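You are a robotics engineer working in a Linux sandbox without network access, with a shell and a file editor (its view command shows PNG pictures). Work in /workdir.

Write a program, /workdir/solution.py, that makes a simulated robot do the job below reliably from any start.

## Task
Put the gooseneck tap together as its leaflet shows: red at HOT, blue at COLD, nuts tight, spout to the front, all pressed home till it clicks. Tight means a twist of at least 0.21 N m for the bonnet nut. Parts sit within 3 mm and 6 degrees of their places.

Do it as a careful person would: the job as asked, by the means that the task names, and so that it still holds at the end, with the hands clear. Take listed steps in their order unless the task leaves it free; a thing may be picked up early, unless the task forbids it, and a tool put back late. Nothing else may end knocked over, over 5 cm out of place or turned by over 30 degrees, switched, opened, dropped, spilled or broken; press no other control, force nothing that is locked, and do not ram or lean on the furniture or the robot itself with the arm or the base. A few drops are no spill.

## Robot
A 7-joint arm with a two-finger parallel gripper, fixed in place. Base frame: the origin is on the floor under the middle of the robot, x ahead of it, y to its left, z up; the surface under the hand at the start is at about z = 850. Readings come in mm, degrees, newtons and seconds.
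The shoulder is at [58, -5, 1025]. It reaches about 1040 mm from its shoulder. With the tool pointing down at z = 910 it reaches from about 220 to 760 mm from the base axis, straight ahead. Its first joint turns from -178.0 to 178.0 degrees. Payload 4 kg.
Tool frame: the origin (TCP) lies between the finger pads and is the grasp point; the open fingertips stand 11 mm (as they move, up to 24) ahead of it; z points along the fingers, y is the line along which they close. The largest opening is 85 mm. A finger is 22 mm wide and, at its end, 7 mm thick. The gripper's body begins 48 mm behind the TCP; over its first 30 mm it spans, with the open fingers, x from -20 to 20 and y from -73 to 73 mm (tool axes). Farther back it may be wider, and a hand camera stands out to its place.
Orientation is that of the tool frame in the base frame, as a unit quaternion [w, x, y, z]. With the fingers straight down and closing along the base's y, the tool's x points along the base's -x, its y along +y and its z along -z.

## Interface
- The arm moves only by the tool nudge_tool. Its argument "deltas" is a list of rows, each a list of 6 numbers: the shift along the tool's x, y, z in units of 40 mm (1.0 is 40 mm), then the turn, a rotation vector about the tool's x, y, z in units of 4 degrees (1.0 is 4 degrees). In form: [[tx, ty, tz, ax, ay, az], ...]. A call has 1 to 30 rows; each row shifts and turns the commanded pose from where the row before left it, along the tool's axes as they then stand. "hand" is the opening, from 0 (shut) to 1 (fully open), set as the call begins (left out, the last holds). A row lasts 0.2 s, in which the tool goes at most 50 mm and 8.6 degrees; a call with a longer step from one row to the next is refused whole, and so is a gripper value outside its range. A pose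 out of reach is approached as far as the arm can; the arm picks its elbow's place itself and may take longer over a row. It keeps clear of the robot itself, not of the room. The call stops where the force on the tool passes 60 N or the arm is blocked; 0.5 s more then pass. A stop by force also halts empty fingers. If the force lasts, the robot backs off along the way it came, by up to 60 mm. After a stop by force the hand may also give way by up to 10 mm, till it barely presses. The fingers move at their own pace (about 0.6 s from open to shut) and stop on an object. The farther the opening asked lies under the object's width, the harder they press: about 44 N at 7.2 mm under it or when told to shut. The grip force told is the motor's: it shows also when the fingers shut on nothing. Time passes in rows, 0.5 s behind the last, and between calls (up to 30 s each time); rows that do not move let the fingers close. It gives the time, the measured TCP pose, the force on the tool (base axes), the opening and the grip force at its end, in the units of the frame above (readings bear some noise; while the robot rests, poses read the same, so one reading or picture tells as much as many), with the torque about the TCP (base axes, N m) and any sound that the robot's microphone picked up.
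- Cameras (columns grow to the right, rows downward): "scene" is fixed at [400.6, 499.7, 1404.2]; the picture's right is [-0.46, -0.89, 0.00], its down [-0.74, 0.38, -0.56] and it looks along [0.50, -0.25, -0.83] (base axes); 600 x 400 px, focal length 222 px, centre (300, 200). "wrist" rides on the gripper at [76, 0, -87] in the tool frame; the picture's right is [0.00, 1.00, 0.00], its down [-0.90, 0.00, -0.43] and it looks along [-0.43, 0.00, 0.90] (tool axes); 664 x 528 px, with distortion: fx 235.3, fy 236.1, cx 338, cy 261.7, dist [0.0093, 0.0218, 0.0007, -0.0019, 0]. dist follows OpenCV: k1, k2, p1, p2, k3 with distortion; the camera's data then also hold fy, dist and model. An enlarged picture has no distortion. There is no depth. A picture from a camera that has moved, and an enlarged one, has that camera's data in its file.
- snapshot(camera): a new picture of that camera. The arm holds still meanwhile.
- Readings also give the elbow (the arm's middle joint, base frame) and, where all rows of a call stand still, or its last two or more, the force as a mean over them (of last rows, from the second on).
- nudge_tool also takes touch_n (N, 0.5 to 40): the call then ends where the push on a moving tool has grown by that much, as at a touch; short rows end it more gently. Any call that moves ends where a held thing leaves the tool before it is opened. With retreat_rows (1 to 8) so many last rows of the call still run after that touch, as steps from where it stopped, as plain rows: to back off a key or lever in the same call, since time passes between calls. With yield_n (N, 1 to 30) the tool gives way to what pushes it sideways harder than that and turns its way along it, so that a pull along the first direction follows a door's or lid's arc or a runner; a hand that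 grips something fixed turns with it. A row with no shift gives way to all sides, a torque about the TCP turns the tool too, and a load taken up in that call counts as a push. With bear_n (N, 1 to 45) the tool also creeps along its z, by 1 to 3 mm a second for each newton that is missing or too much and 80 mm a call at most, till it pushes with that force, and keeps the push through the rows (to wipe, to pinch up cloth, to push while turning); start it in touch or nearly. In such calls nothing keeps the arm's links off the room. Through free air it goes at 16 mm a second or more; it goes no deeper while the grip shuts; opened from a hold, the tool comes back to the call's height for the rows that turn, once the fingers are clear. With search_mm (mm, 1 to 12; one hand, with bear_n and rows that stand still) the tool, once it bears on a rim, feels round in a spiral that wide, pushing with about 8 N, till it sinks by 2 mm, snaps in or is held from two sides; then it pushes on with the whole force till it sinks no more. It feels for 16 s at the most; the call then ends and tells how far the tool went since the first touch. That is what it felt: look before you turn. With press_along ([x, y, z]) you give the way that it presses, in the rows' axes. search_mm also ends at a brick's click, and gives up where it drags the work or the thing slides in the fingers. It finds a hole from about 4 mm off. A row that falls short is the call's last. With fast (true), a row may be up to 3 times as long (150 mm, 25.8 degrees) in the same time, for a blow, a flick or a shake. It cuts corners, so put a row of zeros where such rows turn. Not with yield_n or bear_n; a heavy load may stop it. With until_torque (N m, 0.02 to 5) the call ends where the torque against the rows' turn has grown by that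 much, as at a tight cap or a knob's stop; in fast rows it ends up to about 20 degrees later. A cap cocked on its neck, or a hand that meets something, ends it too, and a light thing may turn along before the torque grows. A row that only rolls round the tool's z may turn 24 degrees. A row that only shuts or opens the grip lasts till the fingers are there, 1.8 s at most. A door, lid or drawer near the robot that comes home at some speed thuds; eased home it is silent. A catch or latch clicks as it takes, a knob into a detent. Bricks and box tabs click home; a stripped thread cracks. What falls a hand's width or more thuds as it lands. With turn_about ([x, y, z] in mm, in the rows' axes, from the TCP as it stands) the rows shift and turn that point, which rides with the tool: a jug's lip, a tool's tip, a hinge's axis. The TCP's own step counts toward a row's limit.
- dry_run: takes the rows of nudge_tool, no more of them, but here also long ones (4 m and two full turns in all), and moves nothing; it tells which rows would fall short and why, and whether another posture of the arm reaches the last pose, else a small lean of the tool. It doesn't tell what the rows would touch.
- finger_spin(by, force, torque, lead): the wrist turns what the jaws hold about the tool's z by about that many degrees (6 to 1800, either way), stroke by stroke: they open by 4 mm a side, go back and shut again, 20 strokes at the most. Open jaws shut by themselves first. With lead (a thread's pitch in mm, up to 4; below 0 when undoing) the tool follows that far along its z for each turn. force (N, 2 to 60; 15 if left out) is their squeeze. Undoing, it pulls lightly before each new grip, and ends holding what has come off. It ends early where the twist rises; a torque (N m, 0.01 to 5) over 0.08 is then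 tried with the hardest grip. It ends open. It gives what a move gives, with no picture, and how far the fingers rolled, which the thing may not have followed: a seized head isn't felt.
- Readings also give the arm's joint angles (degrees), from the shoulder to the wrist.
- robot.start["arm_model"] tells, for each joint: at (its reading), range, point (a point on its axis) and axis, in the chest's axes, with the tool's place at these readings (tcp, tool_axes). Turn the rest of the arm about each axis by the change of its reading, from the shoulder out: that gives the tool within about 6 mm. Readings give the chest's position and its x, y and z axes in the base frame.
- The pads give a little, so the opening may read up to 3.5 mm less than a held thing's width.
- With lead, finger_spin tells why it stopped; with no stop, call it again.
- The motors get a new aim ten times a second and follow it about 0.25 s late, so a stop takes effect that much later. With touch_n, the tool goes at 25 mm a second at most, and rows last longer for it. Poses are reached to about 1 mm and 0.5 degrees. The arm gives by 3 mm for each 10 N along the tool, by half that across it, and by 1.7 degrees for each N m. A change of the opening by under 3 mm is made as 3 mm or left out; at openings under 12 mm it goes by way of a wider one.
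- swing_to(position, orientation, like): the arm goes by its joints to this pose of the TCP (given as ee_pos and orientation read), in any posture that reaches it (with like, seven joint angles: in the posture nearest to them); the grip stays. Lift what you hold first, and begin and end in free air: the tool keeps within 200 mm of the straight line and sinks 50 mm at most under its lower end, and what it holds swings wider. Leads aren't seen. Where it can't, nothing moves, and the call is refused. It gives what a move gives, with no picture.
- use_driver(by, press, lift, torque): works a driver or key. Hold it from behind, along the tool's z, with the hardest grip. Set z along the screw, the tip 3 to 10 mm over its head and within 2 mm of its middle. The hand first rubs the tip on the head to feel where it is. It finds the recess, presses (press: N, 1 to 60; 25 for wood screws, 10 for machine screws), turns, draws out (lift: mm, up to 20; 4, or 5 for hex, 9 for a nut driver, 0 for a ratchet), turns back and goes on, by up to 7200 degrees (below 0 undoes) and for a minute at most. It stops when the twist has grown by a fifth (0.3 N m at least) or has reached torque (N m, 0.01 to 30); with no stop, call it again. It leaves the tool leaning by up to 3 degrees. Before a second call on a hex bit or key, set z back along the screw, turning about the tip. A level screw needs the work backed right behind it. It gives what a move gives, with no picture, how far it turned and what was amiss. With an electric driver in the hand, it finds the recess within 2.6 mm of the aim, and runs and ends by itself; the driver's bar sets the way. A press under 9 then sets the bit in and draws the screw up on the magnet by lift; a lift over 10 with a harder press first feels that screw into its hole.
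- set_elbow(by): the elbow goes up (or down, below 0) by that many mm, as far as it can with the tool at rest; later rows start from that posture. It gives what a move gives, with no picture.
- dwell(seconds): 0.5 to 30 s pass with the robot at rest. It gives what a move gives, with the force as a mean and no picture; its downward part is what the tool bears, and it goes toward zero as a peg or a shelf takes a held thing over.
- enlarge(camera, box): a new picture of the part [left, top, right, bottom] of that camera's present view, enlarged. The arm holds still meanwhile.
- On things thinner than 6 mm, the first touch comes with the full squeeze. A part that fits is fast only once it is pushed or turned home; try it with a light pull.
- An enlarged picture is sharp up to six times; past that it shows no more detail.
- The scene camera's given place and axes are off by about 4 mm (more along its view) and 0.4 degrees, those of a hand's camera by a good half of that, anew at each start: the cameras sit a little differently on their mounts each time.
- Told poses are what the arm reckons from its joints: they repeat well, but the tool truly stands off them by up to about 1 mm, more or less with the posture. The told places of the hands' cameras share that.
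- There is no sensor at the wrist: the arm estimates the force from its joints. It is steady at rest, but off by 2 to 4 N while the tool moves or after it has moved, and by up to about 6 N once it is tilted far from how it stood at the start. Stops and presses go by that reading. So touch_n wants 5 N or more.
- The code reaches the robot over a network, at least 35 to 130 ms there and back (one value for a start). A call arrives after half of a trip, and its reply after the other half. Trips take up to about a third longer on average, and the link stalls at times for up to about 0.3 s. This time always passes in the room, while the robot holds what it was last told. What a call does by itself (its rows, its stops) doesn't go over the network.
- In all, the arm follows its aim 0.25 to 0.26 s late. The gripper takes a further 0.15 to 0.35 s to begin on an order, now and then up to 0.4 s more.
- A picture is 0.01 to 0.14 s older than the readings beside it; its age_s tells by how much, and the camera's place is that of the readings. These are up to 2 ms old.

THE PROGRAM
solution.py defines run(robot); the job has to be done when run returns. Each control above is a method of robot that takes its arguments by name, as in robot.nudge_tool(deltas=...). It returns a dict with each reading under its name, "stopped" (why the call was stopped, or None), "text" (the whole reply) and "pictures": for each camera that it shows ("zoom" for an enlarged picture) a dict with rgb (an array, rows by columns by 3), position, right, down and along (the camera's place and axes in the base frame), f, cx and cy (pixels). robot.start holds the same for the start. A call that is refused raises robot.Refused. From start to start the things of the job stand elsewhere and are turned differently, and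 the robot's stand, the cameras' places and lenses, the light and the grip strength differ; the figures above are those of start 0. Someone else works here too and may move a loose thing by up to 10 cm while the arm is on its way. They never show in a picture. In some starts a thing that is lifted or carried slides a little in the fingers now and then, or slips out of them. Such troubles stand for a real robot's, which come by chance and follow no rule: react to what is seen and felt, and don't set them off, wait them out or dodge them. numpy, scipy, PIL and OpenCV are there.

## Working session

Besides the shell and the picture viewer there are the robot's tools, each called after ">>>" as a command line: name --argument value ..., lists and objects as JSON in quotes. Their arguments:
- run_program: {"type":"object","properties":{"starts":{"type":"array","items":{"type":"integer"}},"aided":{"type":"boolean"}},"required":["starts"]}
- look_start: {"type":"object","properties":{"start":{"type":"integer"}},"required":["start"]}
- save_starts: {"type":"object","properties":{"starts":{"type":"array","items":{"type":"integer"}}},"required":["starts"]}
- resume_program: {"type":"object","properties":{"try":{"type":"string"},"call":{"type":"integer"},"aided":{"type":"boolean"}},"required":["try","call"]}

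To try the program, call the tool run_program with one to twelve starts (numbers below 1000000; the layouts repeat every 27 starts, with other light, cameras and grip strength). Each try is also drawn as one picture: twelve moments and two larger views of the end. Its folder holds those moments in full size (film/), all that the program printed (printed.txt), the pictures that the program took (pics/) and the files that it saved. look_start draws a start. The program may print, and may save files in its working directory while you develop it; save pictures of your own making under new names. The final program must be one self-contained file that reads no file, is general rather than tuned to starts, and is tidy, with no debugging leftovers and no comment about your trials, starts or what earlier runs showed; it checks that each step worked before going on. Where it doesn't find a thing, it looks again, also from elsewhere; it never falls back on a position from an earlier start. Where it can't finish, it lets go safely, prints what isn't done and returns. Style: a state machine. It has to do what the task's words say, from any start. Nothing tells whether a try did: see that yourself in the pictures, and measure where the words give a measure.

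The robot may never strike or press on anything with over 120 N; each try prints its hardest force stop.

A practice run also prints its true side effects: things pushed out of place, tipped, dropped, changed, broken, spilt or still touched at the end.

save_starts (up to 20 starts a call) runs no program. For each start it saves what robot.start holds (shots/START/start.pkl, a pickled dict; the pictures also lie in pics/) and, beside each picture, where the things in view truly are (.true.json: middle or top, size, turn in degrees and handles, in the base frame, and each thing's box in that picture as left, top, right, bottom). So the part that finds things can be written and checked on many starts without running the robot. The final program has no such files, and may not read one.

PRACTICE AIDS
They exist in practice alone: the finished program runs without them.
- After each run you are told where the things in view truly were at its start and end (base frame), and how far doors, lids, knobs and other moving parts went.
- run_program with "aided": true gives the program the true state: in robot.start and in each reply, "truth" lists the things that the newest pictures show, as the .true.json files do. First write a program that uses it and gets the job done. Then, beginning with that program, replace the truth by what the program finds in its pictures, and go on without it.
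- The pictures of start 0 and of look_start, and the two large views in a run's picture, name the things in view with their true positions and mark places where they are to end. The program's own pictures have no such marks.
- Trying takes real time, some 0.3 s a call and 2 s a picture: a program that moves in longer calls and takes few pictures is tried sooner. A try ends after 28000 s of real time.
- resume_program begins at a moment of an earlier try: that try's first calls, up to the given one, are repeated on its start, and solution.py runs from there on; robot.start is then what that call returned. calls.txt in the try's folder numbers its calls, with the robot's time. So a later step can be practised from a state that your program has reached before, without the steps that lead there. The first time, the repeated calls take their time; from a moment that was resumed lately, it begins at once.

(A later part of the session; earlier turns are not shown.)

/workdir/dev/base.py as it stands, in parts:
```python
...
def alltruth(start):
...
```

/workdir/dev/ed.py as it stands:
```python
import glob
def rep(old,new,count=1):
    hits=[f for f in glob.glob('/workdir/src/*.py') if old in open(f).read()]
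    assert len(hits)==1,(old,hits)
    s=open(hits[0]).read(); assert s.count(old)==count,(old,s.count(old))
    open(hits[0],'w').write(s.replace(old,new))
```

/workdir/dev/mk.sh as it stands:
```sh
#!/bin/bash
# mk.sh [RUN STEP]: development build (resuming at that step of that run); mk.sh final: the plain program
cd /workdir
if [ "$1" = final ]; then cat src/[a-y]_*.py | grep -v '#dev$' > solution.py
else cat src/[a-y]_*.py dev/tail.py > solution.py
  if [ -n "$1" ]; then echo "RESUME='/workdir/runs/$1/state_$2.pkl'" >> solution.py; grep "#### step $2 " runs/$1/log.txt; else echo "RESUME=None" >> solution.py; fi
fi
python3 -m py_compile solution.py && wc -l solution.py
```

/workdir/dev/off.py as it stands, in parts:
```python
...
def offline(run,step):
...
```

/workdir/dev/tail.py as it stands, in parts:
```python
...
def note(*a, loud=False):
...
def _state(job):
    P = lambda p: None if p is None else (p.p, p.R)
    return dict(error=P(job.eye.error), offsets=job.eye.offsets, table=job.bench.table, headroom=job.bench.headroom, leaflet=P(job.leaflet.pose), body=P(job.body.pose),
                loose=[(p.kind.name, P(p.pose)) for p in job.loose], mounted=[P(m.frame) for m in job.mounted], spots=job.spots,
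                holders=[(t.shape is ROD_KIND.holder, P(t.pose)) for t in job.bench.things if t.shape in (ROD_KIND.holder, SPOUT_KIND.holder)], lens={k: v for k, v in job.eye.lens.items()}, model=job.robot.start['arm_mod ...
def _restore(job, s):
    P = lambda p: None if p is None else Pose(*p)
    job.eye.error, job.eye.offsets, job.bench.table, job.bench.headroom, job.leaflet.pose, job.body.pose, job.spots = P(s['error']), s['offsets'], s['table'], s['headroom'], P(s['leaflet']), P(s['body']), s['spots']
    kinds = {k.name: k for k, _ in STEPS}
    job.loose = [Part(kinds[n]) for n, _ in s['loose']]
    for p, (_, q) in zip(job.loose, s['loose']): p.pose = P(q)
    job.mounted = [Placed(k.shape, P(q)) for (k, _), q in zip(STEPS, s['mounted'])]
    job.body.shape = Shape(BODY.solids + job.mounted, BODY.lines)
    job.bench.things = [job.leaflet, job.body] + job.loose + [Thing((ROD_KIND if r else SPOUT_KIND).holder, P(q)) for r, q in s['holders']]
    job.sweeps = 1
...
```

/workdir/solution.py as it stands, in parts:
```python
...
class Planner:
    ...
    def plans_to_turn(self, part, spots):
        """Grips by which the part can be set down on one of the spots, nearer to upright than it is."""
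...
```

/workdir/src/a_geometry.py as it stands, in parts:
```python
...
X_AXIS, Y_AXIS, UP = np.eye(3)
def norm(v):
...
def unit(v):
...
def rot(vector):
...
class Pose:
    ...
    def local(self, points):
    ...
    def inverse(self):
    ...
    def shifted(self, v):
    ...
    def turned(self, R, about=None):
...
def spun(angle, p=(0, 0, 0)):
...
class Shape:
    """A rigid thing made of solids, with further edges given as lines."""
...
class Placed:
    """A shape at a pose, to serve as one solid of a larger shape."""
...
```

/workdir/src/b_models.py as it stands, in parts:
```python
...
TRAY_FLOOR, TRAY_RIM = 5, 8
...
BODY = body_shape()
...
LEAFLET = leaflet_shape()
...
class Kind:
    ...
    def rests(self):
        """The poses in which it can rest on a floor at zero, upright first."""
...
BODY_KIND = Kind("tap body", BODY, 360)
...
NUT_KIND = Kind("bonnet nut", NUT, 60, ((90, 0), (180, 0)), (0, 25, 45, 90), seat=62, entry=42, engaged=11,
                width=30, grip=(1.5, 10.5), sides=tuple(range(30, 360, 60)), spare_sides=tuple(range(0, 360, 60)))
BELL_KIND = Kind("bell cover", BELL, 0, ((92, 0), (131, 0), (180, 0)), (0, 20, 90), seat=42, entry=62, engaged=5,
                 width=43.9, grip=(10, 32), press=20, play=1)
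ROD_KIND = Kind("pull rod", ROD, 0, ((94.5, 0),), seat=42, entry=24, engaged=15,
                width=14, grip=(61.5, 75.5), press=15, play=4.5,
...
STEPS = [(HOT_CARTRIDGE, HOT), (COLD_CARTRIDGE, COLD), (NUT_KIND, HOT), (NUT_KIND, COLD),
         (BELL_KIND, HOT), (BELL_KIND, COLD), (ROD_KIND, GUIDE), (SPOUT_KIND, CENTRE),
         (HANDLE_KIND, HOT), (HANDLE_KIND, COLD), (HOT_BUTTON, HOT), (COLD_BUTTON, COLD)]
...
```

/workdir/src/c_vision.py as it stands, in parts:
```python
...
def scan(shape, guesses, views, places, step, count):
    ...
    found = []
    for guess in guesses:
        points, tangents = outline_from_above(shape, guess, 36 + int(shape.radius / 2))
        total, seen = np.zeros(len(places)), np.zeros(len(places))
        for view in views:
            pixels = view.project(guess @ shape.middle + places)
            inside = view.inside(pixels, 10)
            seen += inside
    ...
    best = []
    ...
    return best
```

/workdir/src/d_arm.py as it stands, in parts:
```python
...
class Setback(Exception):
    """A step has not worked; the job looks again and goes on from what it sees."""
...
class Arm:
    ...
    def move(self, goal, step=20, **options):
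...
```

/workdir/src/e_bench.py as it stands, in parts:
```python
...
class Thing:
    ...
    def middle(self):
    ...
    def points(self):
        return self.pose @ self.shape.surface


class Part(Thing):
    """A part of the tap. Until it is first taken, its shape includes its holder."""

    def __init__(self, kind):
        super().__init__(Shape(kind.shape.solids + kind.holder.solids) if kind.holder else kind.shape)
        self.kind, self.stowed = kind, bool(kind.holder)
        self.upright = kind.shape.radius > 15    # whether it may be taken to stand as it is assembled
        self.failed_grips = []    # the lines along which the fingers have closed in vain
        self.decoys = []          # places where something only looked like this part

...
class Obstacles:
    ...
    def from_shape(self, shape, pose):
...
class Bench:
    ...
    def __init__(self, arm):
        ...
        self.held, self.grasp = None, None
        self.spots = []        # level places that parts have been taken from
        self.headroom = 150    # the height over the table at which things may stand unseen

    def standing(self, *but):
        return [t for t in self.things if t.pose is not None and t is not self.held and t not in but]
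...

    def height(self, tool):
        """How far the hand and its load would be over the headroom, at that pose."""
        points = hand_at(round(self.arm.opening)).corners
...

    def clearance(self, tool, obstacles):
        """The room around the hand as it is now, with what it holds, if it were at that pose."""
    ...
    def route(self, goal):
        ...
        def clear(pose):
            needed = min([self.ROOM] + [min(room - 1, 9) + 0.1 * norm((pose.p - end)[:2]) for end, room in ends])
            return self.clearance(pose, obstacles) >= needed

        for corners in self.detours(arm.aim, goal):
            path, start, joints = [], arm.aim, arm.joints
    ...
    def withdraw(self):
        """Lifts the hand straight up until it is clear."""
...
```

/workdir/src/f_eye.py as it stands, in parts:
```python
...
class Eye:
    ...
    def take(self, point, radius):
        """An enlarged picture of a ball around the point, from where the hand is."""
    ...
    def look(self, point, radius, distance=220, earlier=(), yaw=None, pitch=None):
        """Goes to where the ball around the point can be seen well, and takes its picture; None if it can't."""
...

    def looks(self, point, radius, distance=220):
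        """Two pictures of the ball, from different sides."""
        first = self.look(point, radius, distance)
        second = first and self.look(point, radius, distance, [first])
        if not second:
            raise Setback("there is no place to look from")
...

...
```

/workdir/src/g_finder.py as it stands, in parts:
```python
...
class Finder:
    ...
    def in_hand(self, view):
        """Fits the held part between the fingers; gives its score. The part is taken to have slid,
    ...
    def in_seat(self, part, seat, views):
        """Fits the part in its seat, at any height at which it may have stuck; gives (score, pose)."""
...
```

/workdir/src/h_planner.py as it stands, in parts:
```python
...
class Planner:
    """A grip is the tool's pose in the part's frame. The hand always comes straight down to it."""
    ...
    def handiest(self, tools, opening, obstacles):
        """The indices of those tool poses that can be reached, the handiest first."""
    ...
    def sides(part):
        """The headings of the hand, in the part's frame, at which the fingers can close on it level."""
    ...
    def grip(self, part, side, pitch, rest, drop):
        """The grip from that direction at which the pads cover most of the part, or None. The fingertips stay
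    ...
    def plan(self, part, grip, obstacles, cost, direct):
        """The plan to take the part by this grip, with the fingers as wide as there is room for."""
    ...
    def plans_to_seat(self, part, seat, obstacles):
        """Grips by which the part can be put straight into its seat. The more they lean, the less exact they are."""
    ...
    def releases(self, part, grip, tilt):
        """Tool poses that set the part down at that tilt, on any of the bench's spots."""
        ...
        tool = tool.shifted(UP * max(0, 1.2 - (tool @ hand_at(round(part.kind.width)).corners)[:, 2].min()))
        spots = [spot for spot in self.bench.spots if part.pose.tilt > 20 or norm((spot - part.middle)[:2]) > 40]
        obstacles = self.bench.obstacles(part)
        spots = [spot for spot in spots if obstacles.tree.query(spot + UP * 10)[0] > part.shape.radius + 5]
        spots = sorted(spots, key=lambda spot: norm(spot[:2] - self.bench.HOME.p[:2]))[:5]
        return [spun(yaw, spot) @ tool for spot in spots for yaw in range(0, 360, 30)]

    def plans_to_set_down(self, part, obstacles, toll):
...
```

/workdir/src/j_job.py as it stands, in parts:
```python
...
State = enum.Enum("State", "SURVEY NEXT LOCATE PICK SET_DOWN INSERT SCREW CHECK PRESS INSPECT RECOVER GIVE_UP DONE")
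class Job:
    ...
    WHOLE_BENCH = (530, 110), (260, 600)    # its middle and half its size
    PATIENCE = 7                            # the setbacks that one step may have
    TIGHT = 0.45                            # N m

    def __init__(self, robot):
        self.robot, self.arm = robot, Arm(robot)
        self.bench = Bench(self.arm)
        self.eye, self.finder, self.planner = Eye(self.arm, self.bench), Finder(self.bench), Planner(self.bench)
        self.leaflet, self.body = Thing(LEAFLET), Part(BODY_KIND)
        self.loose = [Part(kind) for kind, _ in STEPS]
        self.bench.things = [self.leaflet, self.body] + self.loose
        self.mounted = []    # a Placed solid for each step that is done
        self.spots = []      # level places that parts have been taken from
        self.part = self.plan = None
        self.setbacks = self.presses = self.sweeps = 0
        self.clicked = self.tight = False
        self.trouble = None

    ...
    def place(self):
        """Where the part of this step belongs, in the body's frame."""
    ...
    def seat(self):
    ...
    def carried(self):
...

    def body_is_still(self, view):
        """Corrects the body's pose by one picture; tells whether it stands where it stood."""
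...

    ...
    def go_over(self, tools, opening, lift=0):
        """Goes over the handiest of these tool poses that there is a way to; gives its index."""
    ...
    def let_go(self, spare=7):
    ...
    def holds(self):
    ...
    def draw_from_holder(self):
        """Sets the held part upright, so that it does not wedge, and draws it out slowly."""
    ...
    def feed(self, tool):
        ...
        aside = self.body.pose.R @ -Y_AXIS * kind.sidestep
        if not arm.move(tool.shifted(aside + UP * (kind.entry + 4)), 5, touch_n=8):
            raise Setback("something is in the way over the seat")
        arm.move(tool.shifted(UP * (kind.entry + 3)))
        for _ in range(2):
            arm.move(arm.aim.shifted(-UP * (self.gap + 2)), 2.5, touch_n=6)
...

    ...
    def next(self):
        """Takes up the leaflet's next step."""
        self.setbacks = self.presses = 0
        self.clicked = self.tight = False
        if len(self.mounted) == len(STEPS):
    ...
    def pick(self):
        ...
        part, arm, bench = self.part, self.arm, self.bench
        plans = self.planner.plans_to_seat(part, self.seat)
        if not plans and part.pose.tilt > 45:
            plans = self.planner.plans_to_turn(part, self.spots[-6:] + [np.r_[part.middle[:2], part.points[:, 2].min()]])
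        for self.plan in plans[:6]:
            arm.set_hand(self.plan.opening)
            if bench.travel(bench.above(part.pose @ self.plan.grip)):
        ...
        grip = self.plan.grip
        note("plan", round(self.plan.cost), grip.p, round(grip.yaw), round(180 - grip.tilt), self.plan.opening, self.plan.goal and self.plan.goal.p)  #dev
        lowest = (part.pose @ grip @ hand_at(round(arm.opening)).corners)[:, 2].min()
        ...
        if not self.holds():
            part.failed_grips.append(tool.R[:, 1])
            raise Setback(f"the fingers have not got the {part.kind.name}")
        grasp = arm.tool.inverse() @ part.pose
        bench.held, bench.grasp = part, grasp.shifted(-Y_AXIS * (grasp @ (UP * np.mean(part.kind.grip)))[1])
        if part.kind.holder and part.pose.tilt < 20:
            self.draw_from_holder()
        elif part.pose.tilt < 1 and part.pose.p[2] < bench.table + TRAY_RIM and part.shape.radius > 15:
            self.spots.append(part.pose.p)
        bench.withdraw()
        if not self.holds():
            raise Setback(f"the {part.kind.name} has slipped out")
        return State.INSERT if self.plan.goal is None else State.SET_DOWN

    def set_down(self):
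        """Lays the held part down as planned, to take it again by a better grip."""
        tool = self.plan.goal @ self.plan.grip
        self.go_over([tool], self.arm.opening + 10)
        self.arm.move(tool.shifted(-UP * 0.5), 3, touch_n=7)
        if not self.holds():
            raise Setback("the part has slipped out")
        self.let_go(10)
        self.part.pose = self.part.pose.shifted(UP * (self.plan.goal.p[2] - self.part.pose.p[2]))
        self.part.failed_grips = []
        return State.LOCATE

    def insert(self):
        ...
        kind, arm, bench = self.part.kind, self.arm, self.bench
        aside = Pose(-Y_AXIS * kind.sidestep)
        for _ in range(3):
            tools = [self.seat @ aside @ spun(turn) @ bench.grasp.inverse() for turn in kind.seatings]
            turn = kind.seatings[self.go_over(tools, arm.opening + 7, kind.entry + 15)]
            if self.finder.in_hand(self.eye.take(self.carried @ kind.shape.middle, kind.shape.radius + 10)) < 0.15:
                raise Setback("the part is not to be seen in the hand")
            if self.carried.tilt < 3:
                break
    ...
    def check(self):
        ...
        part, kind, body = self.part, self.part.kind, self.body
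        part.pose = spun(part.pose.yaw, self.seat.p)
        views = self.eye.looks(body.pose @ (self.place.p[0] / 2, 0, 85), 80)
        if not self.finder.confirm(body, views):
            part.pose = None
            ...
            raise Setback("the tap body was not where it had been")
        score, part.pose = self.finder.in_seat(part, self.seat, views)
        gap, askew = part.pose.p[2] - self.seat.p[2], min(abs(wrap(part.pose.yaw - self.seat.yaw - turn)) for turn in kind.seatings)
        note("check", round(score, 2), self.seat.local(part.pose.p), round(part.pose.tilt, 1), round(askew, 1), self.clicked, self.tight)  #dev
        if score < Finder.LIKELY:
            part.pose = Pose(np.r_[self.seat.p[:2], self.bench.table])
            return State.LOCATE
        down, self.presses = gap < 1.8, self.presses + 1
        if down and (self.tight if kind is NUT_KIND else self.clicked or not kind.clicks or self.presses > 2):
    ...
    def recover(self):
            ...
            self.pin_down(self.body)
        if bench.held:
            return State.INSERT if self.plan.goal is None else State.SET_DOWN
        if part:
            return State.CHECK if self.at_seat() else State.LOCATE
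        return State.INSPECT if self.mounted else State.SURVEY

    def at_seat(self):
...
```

View /workdir/dev/m1.png

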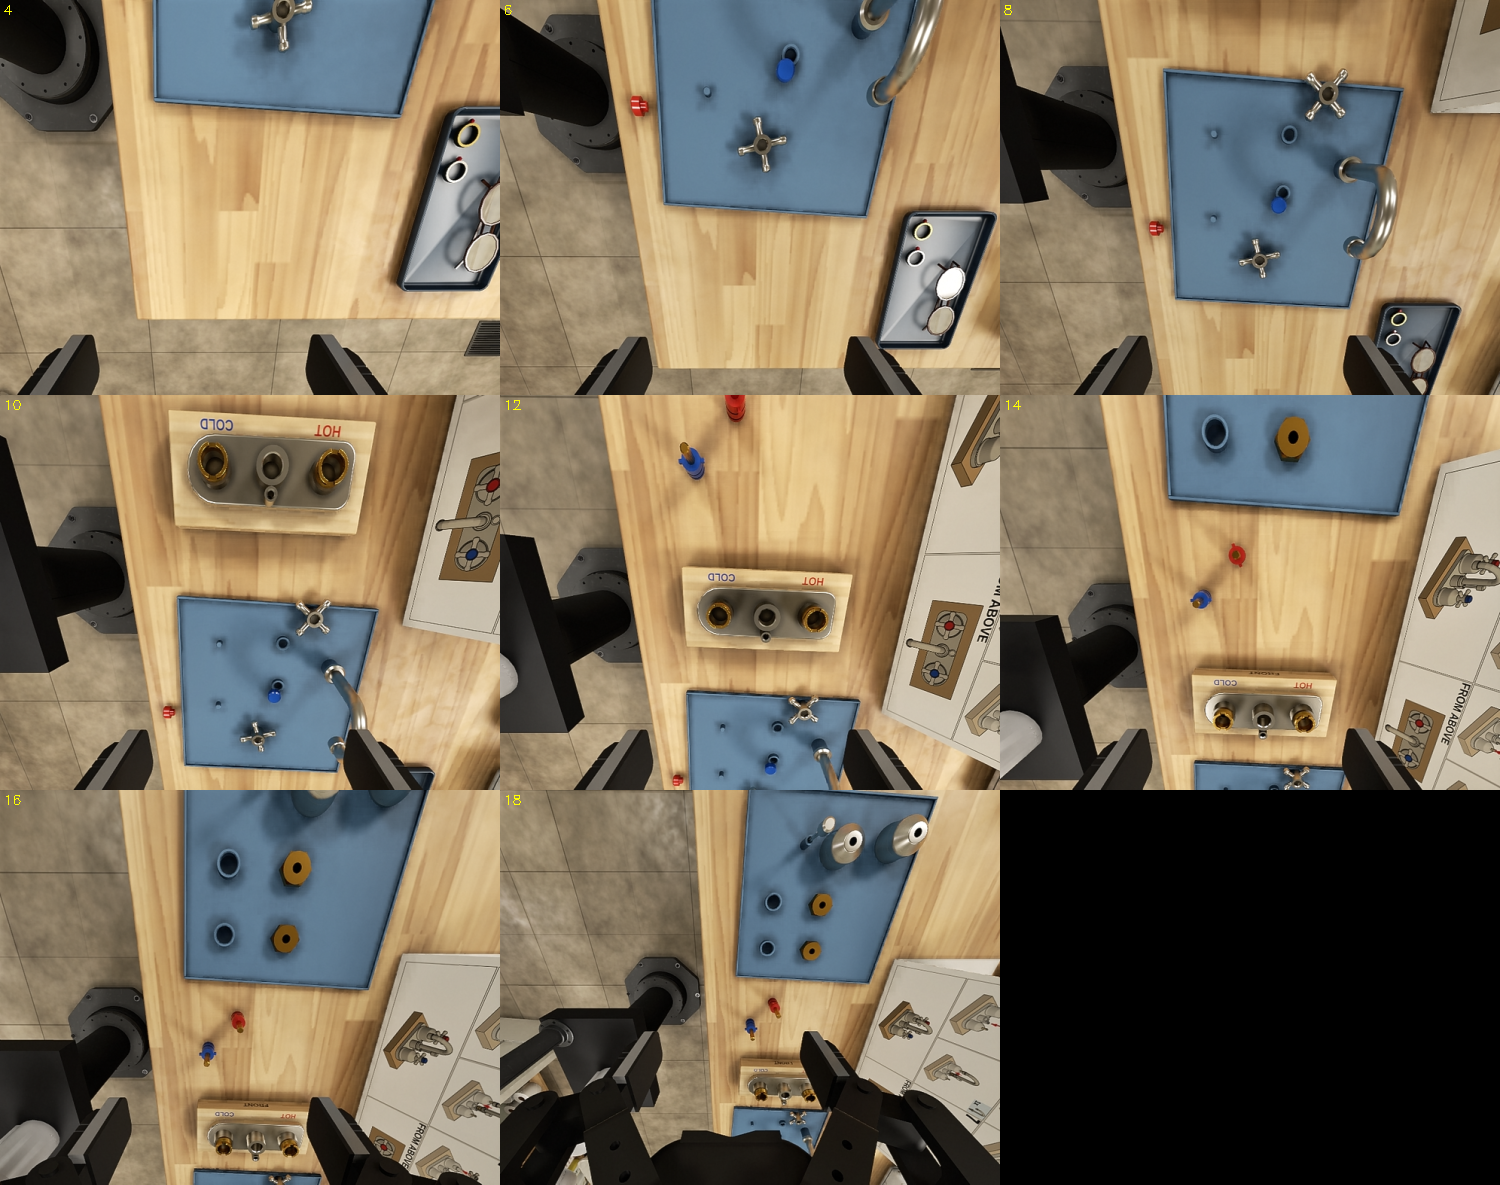

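```bash
cd /workdir/dev; cat > e1.py <<'EOF'
from ed import rep
rep("((94.5, 0),)", "((85.5, 0),)")
rep("((92, 0), (131, 0), (180, 0))", "((93, 0), (131, 0), (180, 0))")
rep('''    PATIENCE = 7                            # the setbacks that one step may have''','''    PATIENCE = 10                           # the setbacks that one step may have''')
rep('''        self.eye, self.finder, self.planner = Eye(self.arm, self.bench), Finder(self.bench), Planner(self.bench)
        self.leaflet, self.body = Thing(LEAFLET), Part(BODY_KIND)
''','''        self.leaflet, self.body = Thing(LEAFLET), Part(BODY_KIND)
        self.eye, self.finder, self.planner = Eye(self.arm, self.bench), Finder(self.bench, self.body), Planner(self.bench)
''')
rep('''        self.spots = []      # level places that parts have been taken from
        self.part = self.plan = None
        self.setbacks = self.presses = self.sweeps = 0
''','''        self.part = self.plan = None
        self.setbacks = self.presses = self.set_downs = self.misses = self.sweeps = 0
''')
rep('''        self.setbacks = self.presses = 0
''','''        self.setbacks = self.presses = self.set_downs = 0
''')
rep('''        plans = self.planner.plans_to_seat(part, self.seat)
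        if not plans and part.pose.tilt > 45:
            plans = self.planner.plans_to_turn(part, self.spots[-6:] + [np.r_[part.middle[:2], part.points[:, 2].min()]])
        for self.plan in plans[:6]:
''','''        if self.set_downs > 6:
            raise Setback(f"the {part.kind.name} does not come to stand right")
        for self.plan in self.planner.plans(part, self.seat, 50 + 120 * max(0, self.set_downs - 1))[:6]:
''')
rep('''self.plan.opening, self.plan.goal and self.plan.goal.p)  #dev''','''self.plan.opening, self.plan.direct, round(180 - (part.pose @ grip).tilt))  #dev''')
rep('''part.failed_grips.append(tool.R[:, 1])''','''part.failed_grips.append(tool.R)''')
rep('''        self.failed_grips = []    # the lines along which the fingers have closed in vain''','''        self.failed_grips = []    # the tool's axes where it has gripped in vain''')
rep('''        bench.held, bench.grasp = part, grasp.shifted(-Y_AXIS * (grasp @ (UP * np.mean(part.kind.grip)))[1])
        if part.kind.holder and part.pose.tilt < 20:
            self.draw_from_holder()
        elif part.pose.tilt < 1 and part.pose.p[2] < bench.table + TRAY_RIM and part.shape.radius > 15:
            self.spots.append(part.pose.p)
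        bench.withdraw()
        if not self.holds():
            raise Setback(f"the {part.kind.name} has slipped out")
        return State.INSERT if self.plan.goal is None else State.SET_DOWN
''','''        bench.held, bench.grasp = part, grasp.shifted(-Y_AXIS * (grasp @ (UP * np.mean(part.kind.grip)))[1])
        bench.mark_spot(part)
        self.misses = 0
        if part.kind.holder and part.pose.tilt < 20:
            self.draw_from_holder()
        bench.withdraw()
        if not self.holds():
            raise Setback(f"the {part.kind.name} has slipped out")
        return State.INSERT if self.plan.direct else State.SET_DOWN
''')
rep('''        """Lays the held part down as planned, to take it again by a better grip."""
        tool = self.plan.goal @ self.plan.grip
        self.go_over([tool], self.arm.opening + 10)
        self.arm.move(tool.shifted(-UP * 0.5), 3, touch_n=7)
        if not self.holds():
            raise Setback("the part has slipped out")
        self.let_go(10)
        self.part.pose = self.part.pose.shifted(UP * (self.plan.goal.p[2] - self.part.pose.p[2]))
        self.part.failed_grips = []
        return State.LOCATE
''','''        """Sets the held part down, as nearly upright as the grip allows, to take it again by a better grip."""
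        part, arm, bench = self.part, self.arm, self.bench
        self.look_in_hand()
        choices = (self.planner.releases(part, bench.grasp.inverse(), tilt) for tilt in part.kind.releases)
        tools = next((t for t in choices if self.planner.handiest(t, arm.opening + 10, bench.obstacles())), [])
        tool = tools[self.go_over(tools, arm.opening + 10)]
        note("release", tool.p, round(180 - tool.tilt), round((tool @ bench.grasp).tilt))  #dev
        arm.move(tool.shifted(UP * 40), 10)
        arm.move(tool.shifted(-UP * 0.5), 3, touch_n=7)
        if not self.holds():
            raise Setback("the part has slipped out")
        self.let_go(10)
        self.set_downs += 1
        return State.LOCATE
''')
rep('''            if self.finder.in_hand(self.eye.take(self.carried @ kind.shape.middle, kind.shape.radius + 10)) < 0.15:
                raise Setback("the part is not to be seen in the hand")
''','''            self.look_in_hand()
''')
rep('''    def body_is_still(self, view):''','''    def look_in_hand(self):
        shape = self.part.shape
        if self.finder.in_hand(self.eye.take(self.carried @ shape.middle, shape.radius + 10)) < 0.15:
            raise Setback("the part is not to be seen in the hand")

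    def body_is_still(self, view):''')
rep('''        if not arm.move(tool.shifted(aside + UP * (kind.entry + 4)), 5, touch_n=8):
            raise Setback("something is in the way over the seat")
        arm.move(tool.shifted(UP * (kind.entry + 3)))
''','''        arm.move(tool.shifted(aside + UP * max(self.gap, kind.entry + 15)))
        if not arm.move(tool.shifted(aside + UP * (kind.entry + 4)), 5, touch_n=8):
            raise Setback("something is in the way over the seat")
        entry = tool.shifted(UP * (kind.entry + 3))
        arm.move(entry)
        note("at entry", self.seat.local(self.carried.p), round(self.carried.tilt, 1))  #dev
        if norm((entry.p - arm.tool.p)[:2]) > 0.5:
            arm.move(arm.aim.shifted(entry.p - arm.tool.p))
''')
rep('''        aside = Pose(-Y_AXIS * kind.sidestep)
        for _ in range(3):
''','''        aside = Pose(-Y_AXIS * kind.sidestep)
        self.misses += 1
        for _ in range(3):
''')
rep('''        part.pose = spun(part.pose.yaw, self.seat.p)
        views = self.eye.looks(body.pose @ (self.place.p[0] / 2, 0, 85), 80)
''','''        part.pose, middle = self.seat, body.pose @ (self.place.p[0] / 2, 0, 85)
        views = self.eye.looks(middle, 80)
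''')
rep('''        score, part.pose = self.finder.in_seat(part, self.seat, views)
''','''        score, part.pose = self.finder.in_seat(part, self.seat, views)
        if score < Finder.FOUND or part.pose.p[2] > self.seat.p[2] + self.DOWN:
            note("check again", round(score, 2), self.seat.local(part.pose.p))  #dev
            score, part.pose = self.finder.in_seat(part, self.seat, views + self.eye.looks(middle, 80, earlier=views))
''')
rep('''down, self.presses = gap < 1.8, self.presses + 1''','''down, self.presses = gap < self.DOWN, self.presses + 1''')
rep('''    TIGHT = 0.45                            # N m
''','''    TIGHT = 0.45                            # N m
    DOWN = 1.8                              # the most that a part which is home may seem to stand over its seat
''')
rep('''    def looks(self, point, radius, distance=220):
        """Two pictures of the ball, from different sides."""
        first = self.look(point, radius, distance)
        second = first and self.look(point, radius, distance, [first])
''','''    def looks(self, point, radius, distance=220, earlier=()):
        """Two pictures of the ball, from different sides."""
        first = self.look(point, radius, distance, earlier)
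        second = first and self.look(point, radius, distance, [*earlier, first])
''')
rep('''        if bench.held:
            return State.INSERT if self.plan.goal is None else State.SET_DOWN
        if part:
            return State.CHECK if self.at_seat() else State.LOCATE
''','''        if bench.held:
            regrip = part.kind.releases and (self.misses > 1 or not self.plan.direct) and self.setbacks % 4
            return State.SET_DOWN if regrip else State.INSERT
        if part:
            return State.CHECK if part.pose is None or self.at_seat() else State.LOCATE
''')
rep('''        pose = self.part.pose
        return pose is not None and norm(pose.p[:2] - self.seat.p[:2]) < 10 and pose.p[2] > self.seat.p[2] - 10
''','''        offset = self.part.pose.p - self.seat.p
        return norm(offset[:2]) < 10 and offset[2] > -10
''')
rep('''        total, seen = np.zeros(len(places)), np.zeros(len(places))
        for view in views:
''','''        total, seen = np.zeros(len(places)), np.zeros(len(places))
        for view in views if len(points) else ():
''')
rep('''    def height(self, tool):
''','''    def mark_spot(self, part):
        """Notes the part's place as one where things can be set down, unless a holder may be under it."""
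        foot = part.foot
        bare = foot[2] < self.table + (TRAY_RIM if part.kind in (NUT_KIND, BELL_KIND) else TRAY_FLOOR / 2)
        if bare and part.pose.tilt < 2 and part.shape.radius > 15 and all(norm(foot - s) > 10 for s in self.spots):
            self.spots.append(foot)

    def height(self, tool):
''')
rep('''        return self.pose @ self.shape.surface


class Part''','''        return self.pose @ self.shape.surface

    @property
    def foot(self):
        """The point under its middle, at the height on which it rests."""
        return np.r_[self.middle[:2], self.points[:, 2].min()]


class Part''')
rep('''        spots = [spot for spot in self.bench.spots if part.pose.tilt > 20 or norm((spot - part.middle)[:2]) > 40]
        obstacles = self.bench.obstacles(part)
        spots = [spot for spot in spots if obstacles.tree.query(spot + UP * 10)[0] > part.shape.radius + 5]
        spots = sorted(spots, key=lambda spot: norm(spot[:2] - self.bench.HOME.p[:2]))[:5]
        return [spun(yaw, spot) @ tool for spot in spots for yaw in range(0, 360, 30)]
''','''        bench, others = self.bench, self.bench.obstacles(part).tree
        spots = [spot for spot in bench.spots if others.query(spot + UP * 10)[0] > part.shape.radius + 5]
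        spots = sorted(spots, key=lambda spot: abs(norm(spot[:2]) - 540) + 2 * max(0, 450 - spot[0]))[:4]
        if len(spots) < 3 and part.foot[2] < bench.table + TRAY_RIM:
            spots.append(part.foot)
        return [spun(yaw, spot) @ tool for spot in spots for yaw in range(0, 360, 30)]
''')
rep('''            needed = min([self.ROOM] + [min(room - 1, 9) + 0.1 * norm((pose.p - end)[:2]) for end, room in ends])
            return self.clearance(pose, obstacles) >= needed
''','''            needed = min([self.ROOM] + [min(room - 1, 9) + 0.1 * norm((pose.p - end)[:2]) for end, room in ends])
            over_table = pose.p[0] > min(arm.aim.p[0], goal.p[0], 400) - 15
            return (over_table or not self.held) and self.clearance(pose, obstacles) >= needed
''')
EOF
python3 e1.py && sed -i 's/spots=job.spots/spots=job.bench.spots/; s/job.body.pose, job.spots = /job.body.pose, job.bench.spots = /' tail.py && ./mk.sh
```

```text
1842 solution.py
```

```bash
cd /workdir/dev; cat > p1.py <<'EOF'
from off import *
rng=np.random.default_rng(int(sys.argv[1]))
def sim(job,part,pose,depth=0):
    part.pose=pose; t=time.time()
    plans=job.planner.plans(part,job.seat,50+120*max(0,depth-1))
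    if not plans: return f'NONE({time.time()-t:.0f}s)'
    p=plans[0]; tool=pose@p.grip
    s=f'{"direct" if p.direct else "down"} c{p.cost:.0f} pitch{180-p.grip.tilt:.0f} tool{180-tool.tilt:.0f} ({time.time()-t:.0f}s)'
    if p.direct or depth>3: return s
    for tilt in part.kind.releases:
        tools=job.planner.releases(part,p.grip,tilt); h=job.planner.handiest(tools,part.kind.width+10,job.bench.obstacles(part))
        if h: break
    tool=tools[h[0]]; q=tool@p.grip.inverse()
    drop=(q@part.shape.surface)[:,2].min()-min(job.bench.spots+[part.foot],key=lambda s:norm(s[:2]-(q@part.shape.middle)[:2]))[2]
    rest=part.kind.rests[0] if q.tilt<70 else min(part.kind.rests,key=lambda r:abs(r.tilt-q.tilt))
    new=q.turned(rot(unit(np.cross(UP,q.axis))*(rest.tilt-q.tilt)),q@part.shape.middle); new=new.shifted(UP*((q@part.shape.surface)[:,2].min()-drop-(new@part.shape.surface)[:,2].min()))
    return s+f' -> tilt{q.tilt:.0f} tool{180-tool.tilt:.0f} drop{drop:.1f} | '+sim(job,part,new,depth+1)
for step in eval(sys.argv[2]):
    job=offline('014_start22',min(step,9))
    while len(job.mounted)<step:
        k,_=STEPS[len(job.mounted)]; job.mounted.append(Placed(k.shape,job.place)); job.body.shape=Shape(BODY.solids+job.mounted,BODY.lines); job.loose.remove(job.part); job.bench.things.remove(job.part); job.next()
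    part=job.part; part.shape,part.stowed=part.kind.shape,False
    for rest in part.kind.rests:
        if rest.tilt<1 and part.kind.holder: continue
        for n in range(3):
            while True:
                xy=rng.uniform((380,-150),(620,450)); pose=spun(rng.uniform(0,360),np.r_[xy,job.bench.table])@rest
                if job.bench.obstacles(part).from_shape(part.shape,pose)>25: break
            print(part.kind.name,round(rest.tilt),xy.round(),sim(job,part,pose),flush=True)
EOF
(python3 p1.py 1 "(0,2,4)" > o1.txt 2>&1 &) ; python3 p1.py 2 "(6,7,8,10)" > o2.txt 2>&1; sleep 20; cat o1.txt o2.txt
```

```text
hot cartridge 0 [608.  37.] direct c1 pitch0 tool0 (1s)
hot cartridge 0 [387. 302.] direct c0 pitch0 tool0 (0s)
hot cartridge 0 [489. -70.] direct c1 pitch0 tool0 (0s)
hot cartridge 90 [611. 285.] down c100 pitch54 tool36 (1s) -> tilt0 tool54 drop0.0 | direct c0 pitch0 tool0 (0s)
hot cartridge 90 [446. -54.] direct c240 pitch60 tool30 (1s)
hot cartridge 90 [504. -80.] direct c102 pitch36 tool54 (1s)
bonnet nut 0 [390. 167.] direct c21 pitch0 tool0 (1s)
bonnet nut 0 [395. 235.] direct c13 pitch0 tool0 (1s)
bonnet nut 0 [416. 342.] direct c12 pitch0 tool0 (1s)
bonnet nut 90 [569. -35.] down c84 pitch66 tool24 (8s) -> tilt25 tool41 drop2.7 | direct c11 pitch0 tool0 (1s)
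bonnet nut 90 [ 426. -101.] down c87 pitch78 tool12 (10s) -> tilt25 tool53 drop3.0 | direct c12 pitch0 tool0 (1s)
bonnet nut 90 [587. 376.] down c83 pitch66 tool24 (9s) -> tilt25 tool41 drop2.7 | direct c11 pitch0 tool0 (1s)
bonnet nut 180 [ 446. -146.] down c139 pitch144 tool36 (3s) -> tilt90 tool54 drop1.7 | down c84 pitch66 tool24 (8s) -> tilt25 tool41 drop2.2 | direct c12 pitch0 tool0 (1s)
bonnet nut 180 [432. 234.] down c140 pitch144 tool36 (3s) -> tilt90 tool54 drop1.7 | down c84 pitch66 tool24 (8s) -> tilt25 tool41 drop2.2 | direct c12 pitch0 tool0 (1s)
bonnet nut 180 [611. -60.] down c138 pitch135 tool45 (2s) -> tilt90 tool45 drop0.5 | down c83 pitch66 tool24 (5s) -> tilt25 tool41 drop2.2 | direct c12 pitch0 tool0 (0s)
bell cover 0 [386. 254.] direct c0 pitch0 tool0 (0s)
bell cover 0 [439. 311.] direct c0 pitch0 tool0 (0s)
bell cover 0 [381.   7.] direct c17 pitch0 tool0 (1s)
bell cover 93 [405. 230.] direct c87 pitch36 tool57 (4s)
bell cover 93 [554. 242.] direct c87 pitch36 tool57 (4s)
pull rod 86 [402. 210.] direct c325 pitch70 tool15 (2s)
pull rod 86 [ 425. -117.] direct c121 pitch36 tool49 (1s)
pull rod 86 [484. 252.] direct c45 pitch24 tool61 (0s)
spout 93 [532. 430.] direct c185 pitch48 tool45 (0s)
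spout 93 [503. 385.] direct c548 pitch90 tool3 (0s)
spout 93 [456. 405.] direct c105 pitch36 tool57 (0s)
spout 93 [428. 381.] NONE(0s)
spout 93 [485. 385.] NONE(0s)
spout 93 [490. 389.] direct c119 pitch36 tool57 (0s)
cross handle 0 [421. -41.] direct c17 pitch0 tool0 (0s)
cross handle 0 [ 407. -138.] direct c15 pitch0 tool0 (0s)
cross handle 0 [404. 120.] direct c16 pitch0 tool0 (0s)
cross handle 40 [451. 406.] direct c7 pitch0 tool40 (0s)
cross handle 40 [383.  28.] down c102 pitch40 tool0 (4s) -> tilt0 tool40 drop0.4 | direct c6 pitch0 tool0 (0s)
cross handle 40 [579. -84.] down c67 pitch40 tool0 (2s) -> tilt0 tool40 drop0.4 | direct c6 pitch0 tool0 (0s)
cross handle 145 [616. 118.] NONE(0s)
cross handle 145 [392.  84.] NONE(0s)
cross handle 145 [ 506. -146.] NONE(0s)
cross handle 180 [515. 312.] NONE(1s)
cross handle 180 [597. 370.] NONE(1s)
cross handle 180 [393. 436.] NONE(1s)
hot button 0 [401.   3.] direct c35 pitch0 tool0 (3s)
hot button 0 [ 612. -124.] direct c22 pitch0 tool0 (1s)
hot button 0 [514. 278.] direct c22 pitch0 tool0 (3s)
hot button 90 [381. 394.] direct c430 pitch80 tool10 (4s)
hot button 90 [576. -79.] direct c443 pitch80 tool10 (3s)
hot button 90 [607.  -3.] down c93 pitch54 tool36 (4s) -> tilt0 tool54 drop0.6 | direct c22 pitch0 tool0 (1s)
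hot button 180 [466. 268.] down c138 pitch135 tool45 (6s) -> tilt90 tool45 drop6.7 | direct c432 pitch80 tool10 (3s)
hot button 180 [546. 385.] down c137 pitch135 tool45 (5s) -> tilt90 tool45 drop6.7 | direct c432 pitch80 tool10 (3s)
hot button 180 [417.  84.] down c146 pitch135 tool45 (8s) -> tilt90 tool45 drop6.7 | direct c432 pitch80 tool10 (4s)
```

```bash
cd /workdir/dev; pkill -f p1.py; grep -n "kind.width\|kind.grip\|KIND.width\|KIND.grip\|\.sides" ../src/[b-j]*.py | grep -v "^../src/h_"; python3 - <<'EOF'
from base import *
for s in (0,14,23,26,7,9,18):
    print(s,[(t['name'][:10],t['centre'],t['tilt']) for t in alltruth(s) if t.get('tilt',0)>5])
EOF
```

```text
../src/g_finder.py:101:        shifts, pivot = disc(10, 1)[:, [0, 2, 1]] @ tool.R.T, expected @ (UP * np.mean(bench.held.kind.grip))
../src/j_job.py:128:        self.arm.set_hand(self.part.kind.width + spare)
../src/j_job.py:132:        return abs(self.arm.opening - self.part.kind.width) < 5
../src/j_job.py:147:        aside = self.body.pose.R @ -Y_AXIS * kind.sidestep
../src/j_job.py:242:        bench.held, bench.grasp = part, grasp.shifted(-Y_AXIS * (grasp @ (UP * np.mean(part.kind.grip)))[1])
../src/j_job.py:271:        aside = Pose(-Y_AXIS * kind.sidestep)
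../src/j_job.py:295:            grips = [Pose(UP * (NUT_KIND.grip[0] + fingertip(NUT_KIND.width)), pointing_down(side)) for side in NUT_KIND.sides]
../src/j_job.py:296:            arm.set_hand(NUT_KIND.width + 13)
../src/j_job.py:382:            arm.set_hand(max(arm.opening, part.kind.width + 7))
0 [('cross hand', [363.0, -128.0, 863.0], 6), ('cold butto', [608.0, -10.0, 864.0], 90)]
14 [('cross hand', [526.0, -19.0, 863.0], 6), ('hot button', [598.0, -10.0, 859.0], 90)]
23 [('cross hand', [434.0, -20.0, 863.0], 6), ('cold butto', [593.0, -154.0, 862.0], 180)]
26 [('hot button', [407.0, -145.0, 859.0], 90), ('cold butto', [557.0, -116.0, 863.0], 6)]
7 [('hot button', [595.0, -275.0, 859.0], 90), ('cold butto', [337.0, -35.0, 857.0], 180)]
9 [('cold butto', [462.0, -243.0, 862.0], 180)]
18 [('cold butto', [469.0, -38.0, 857.0], 180)]
```

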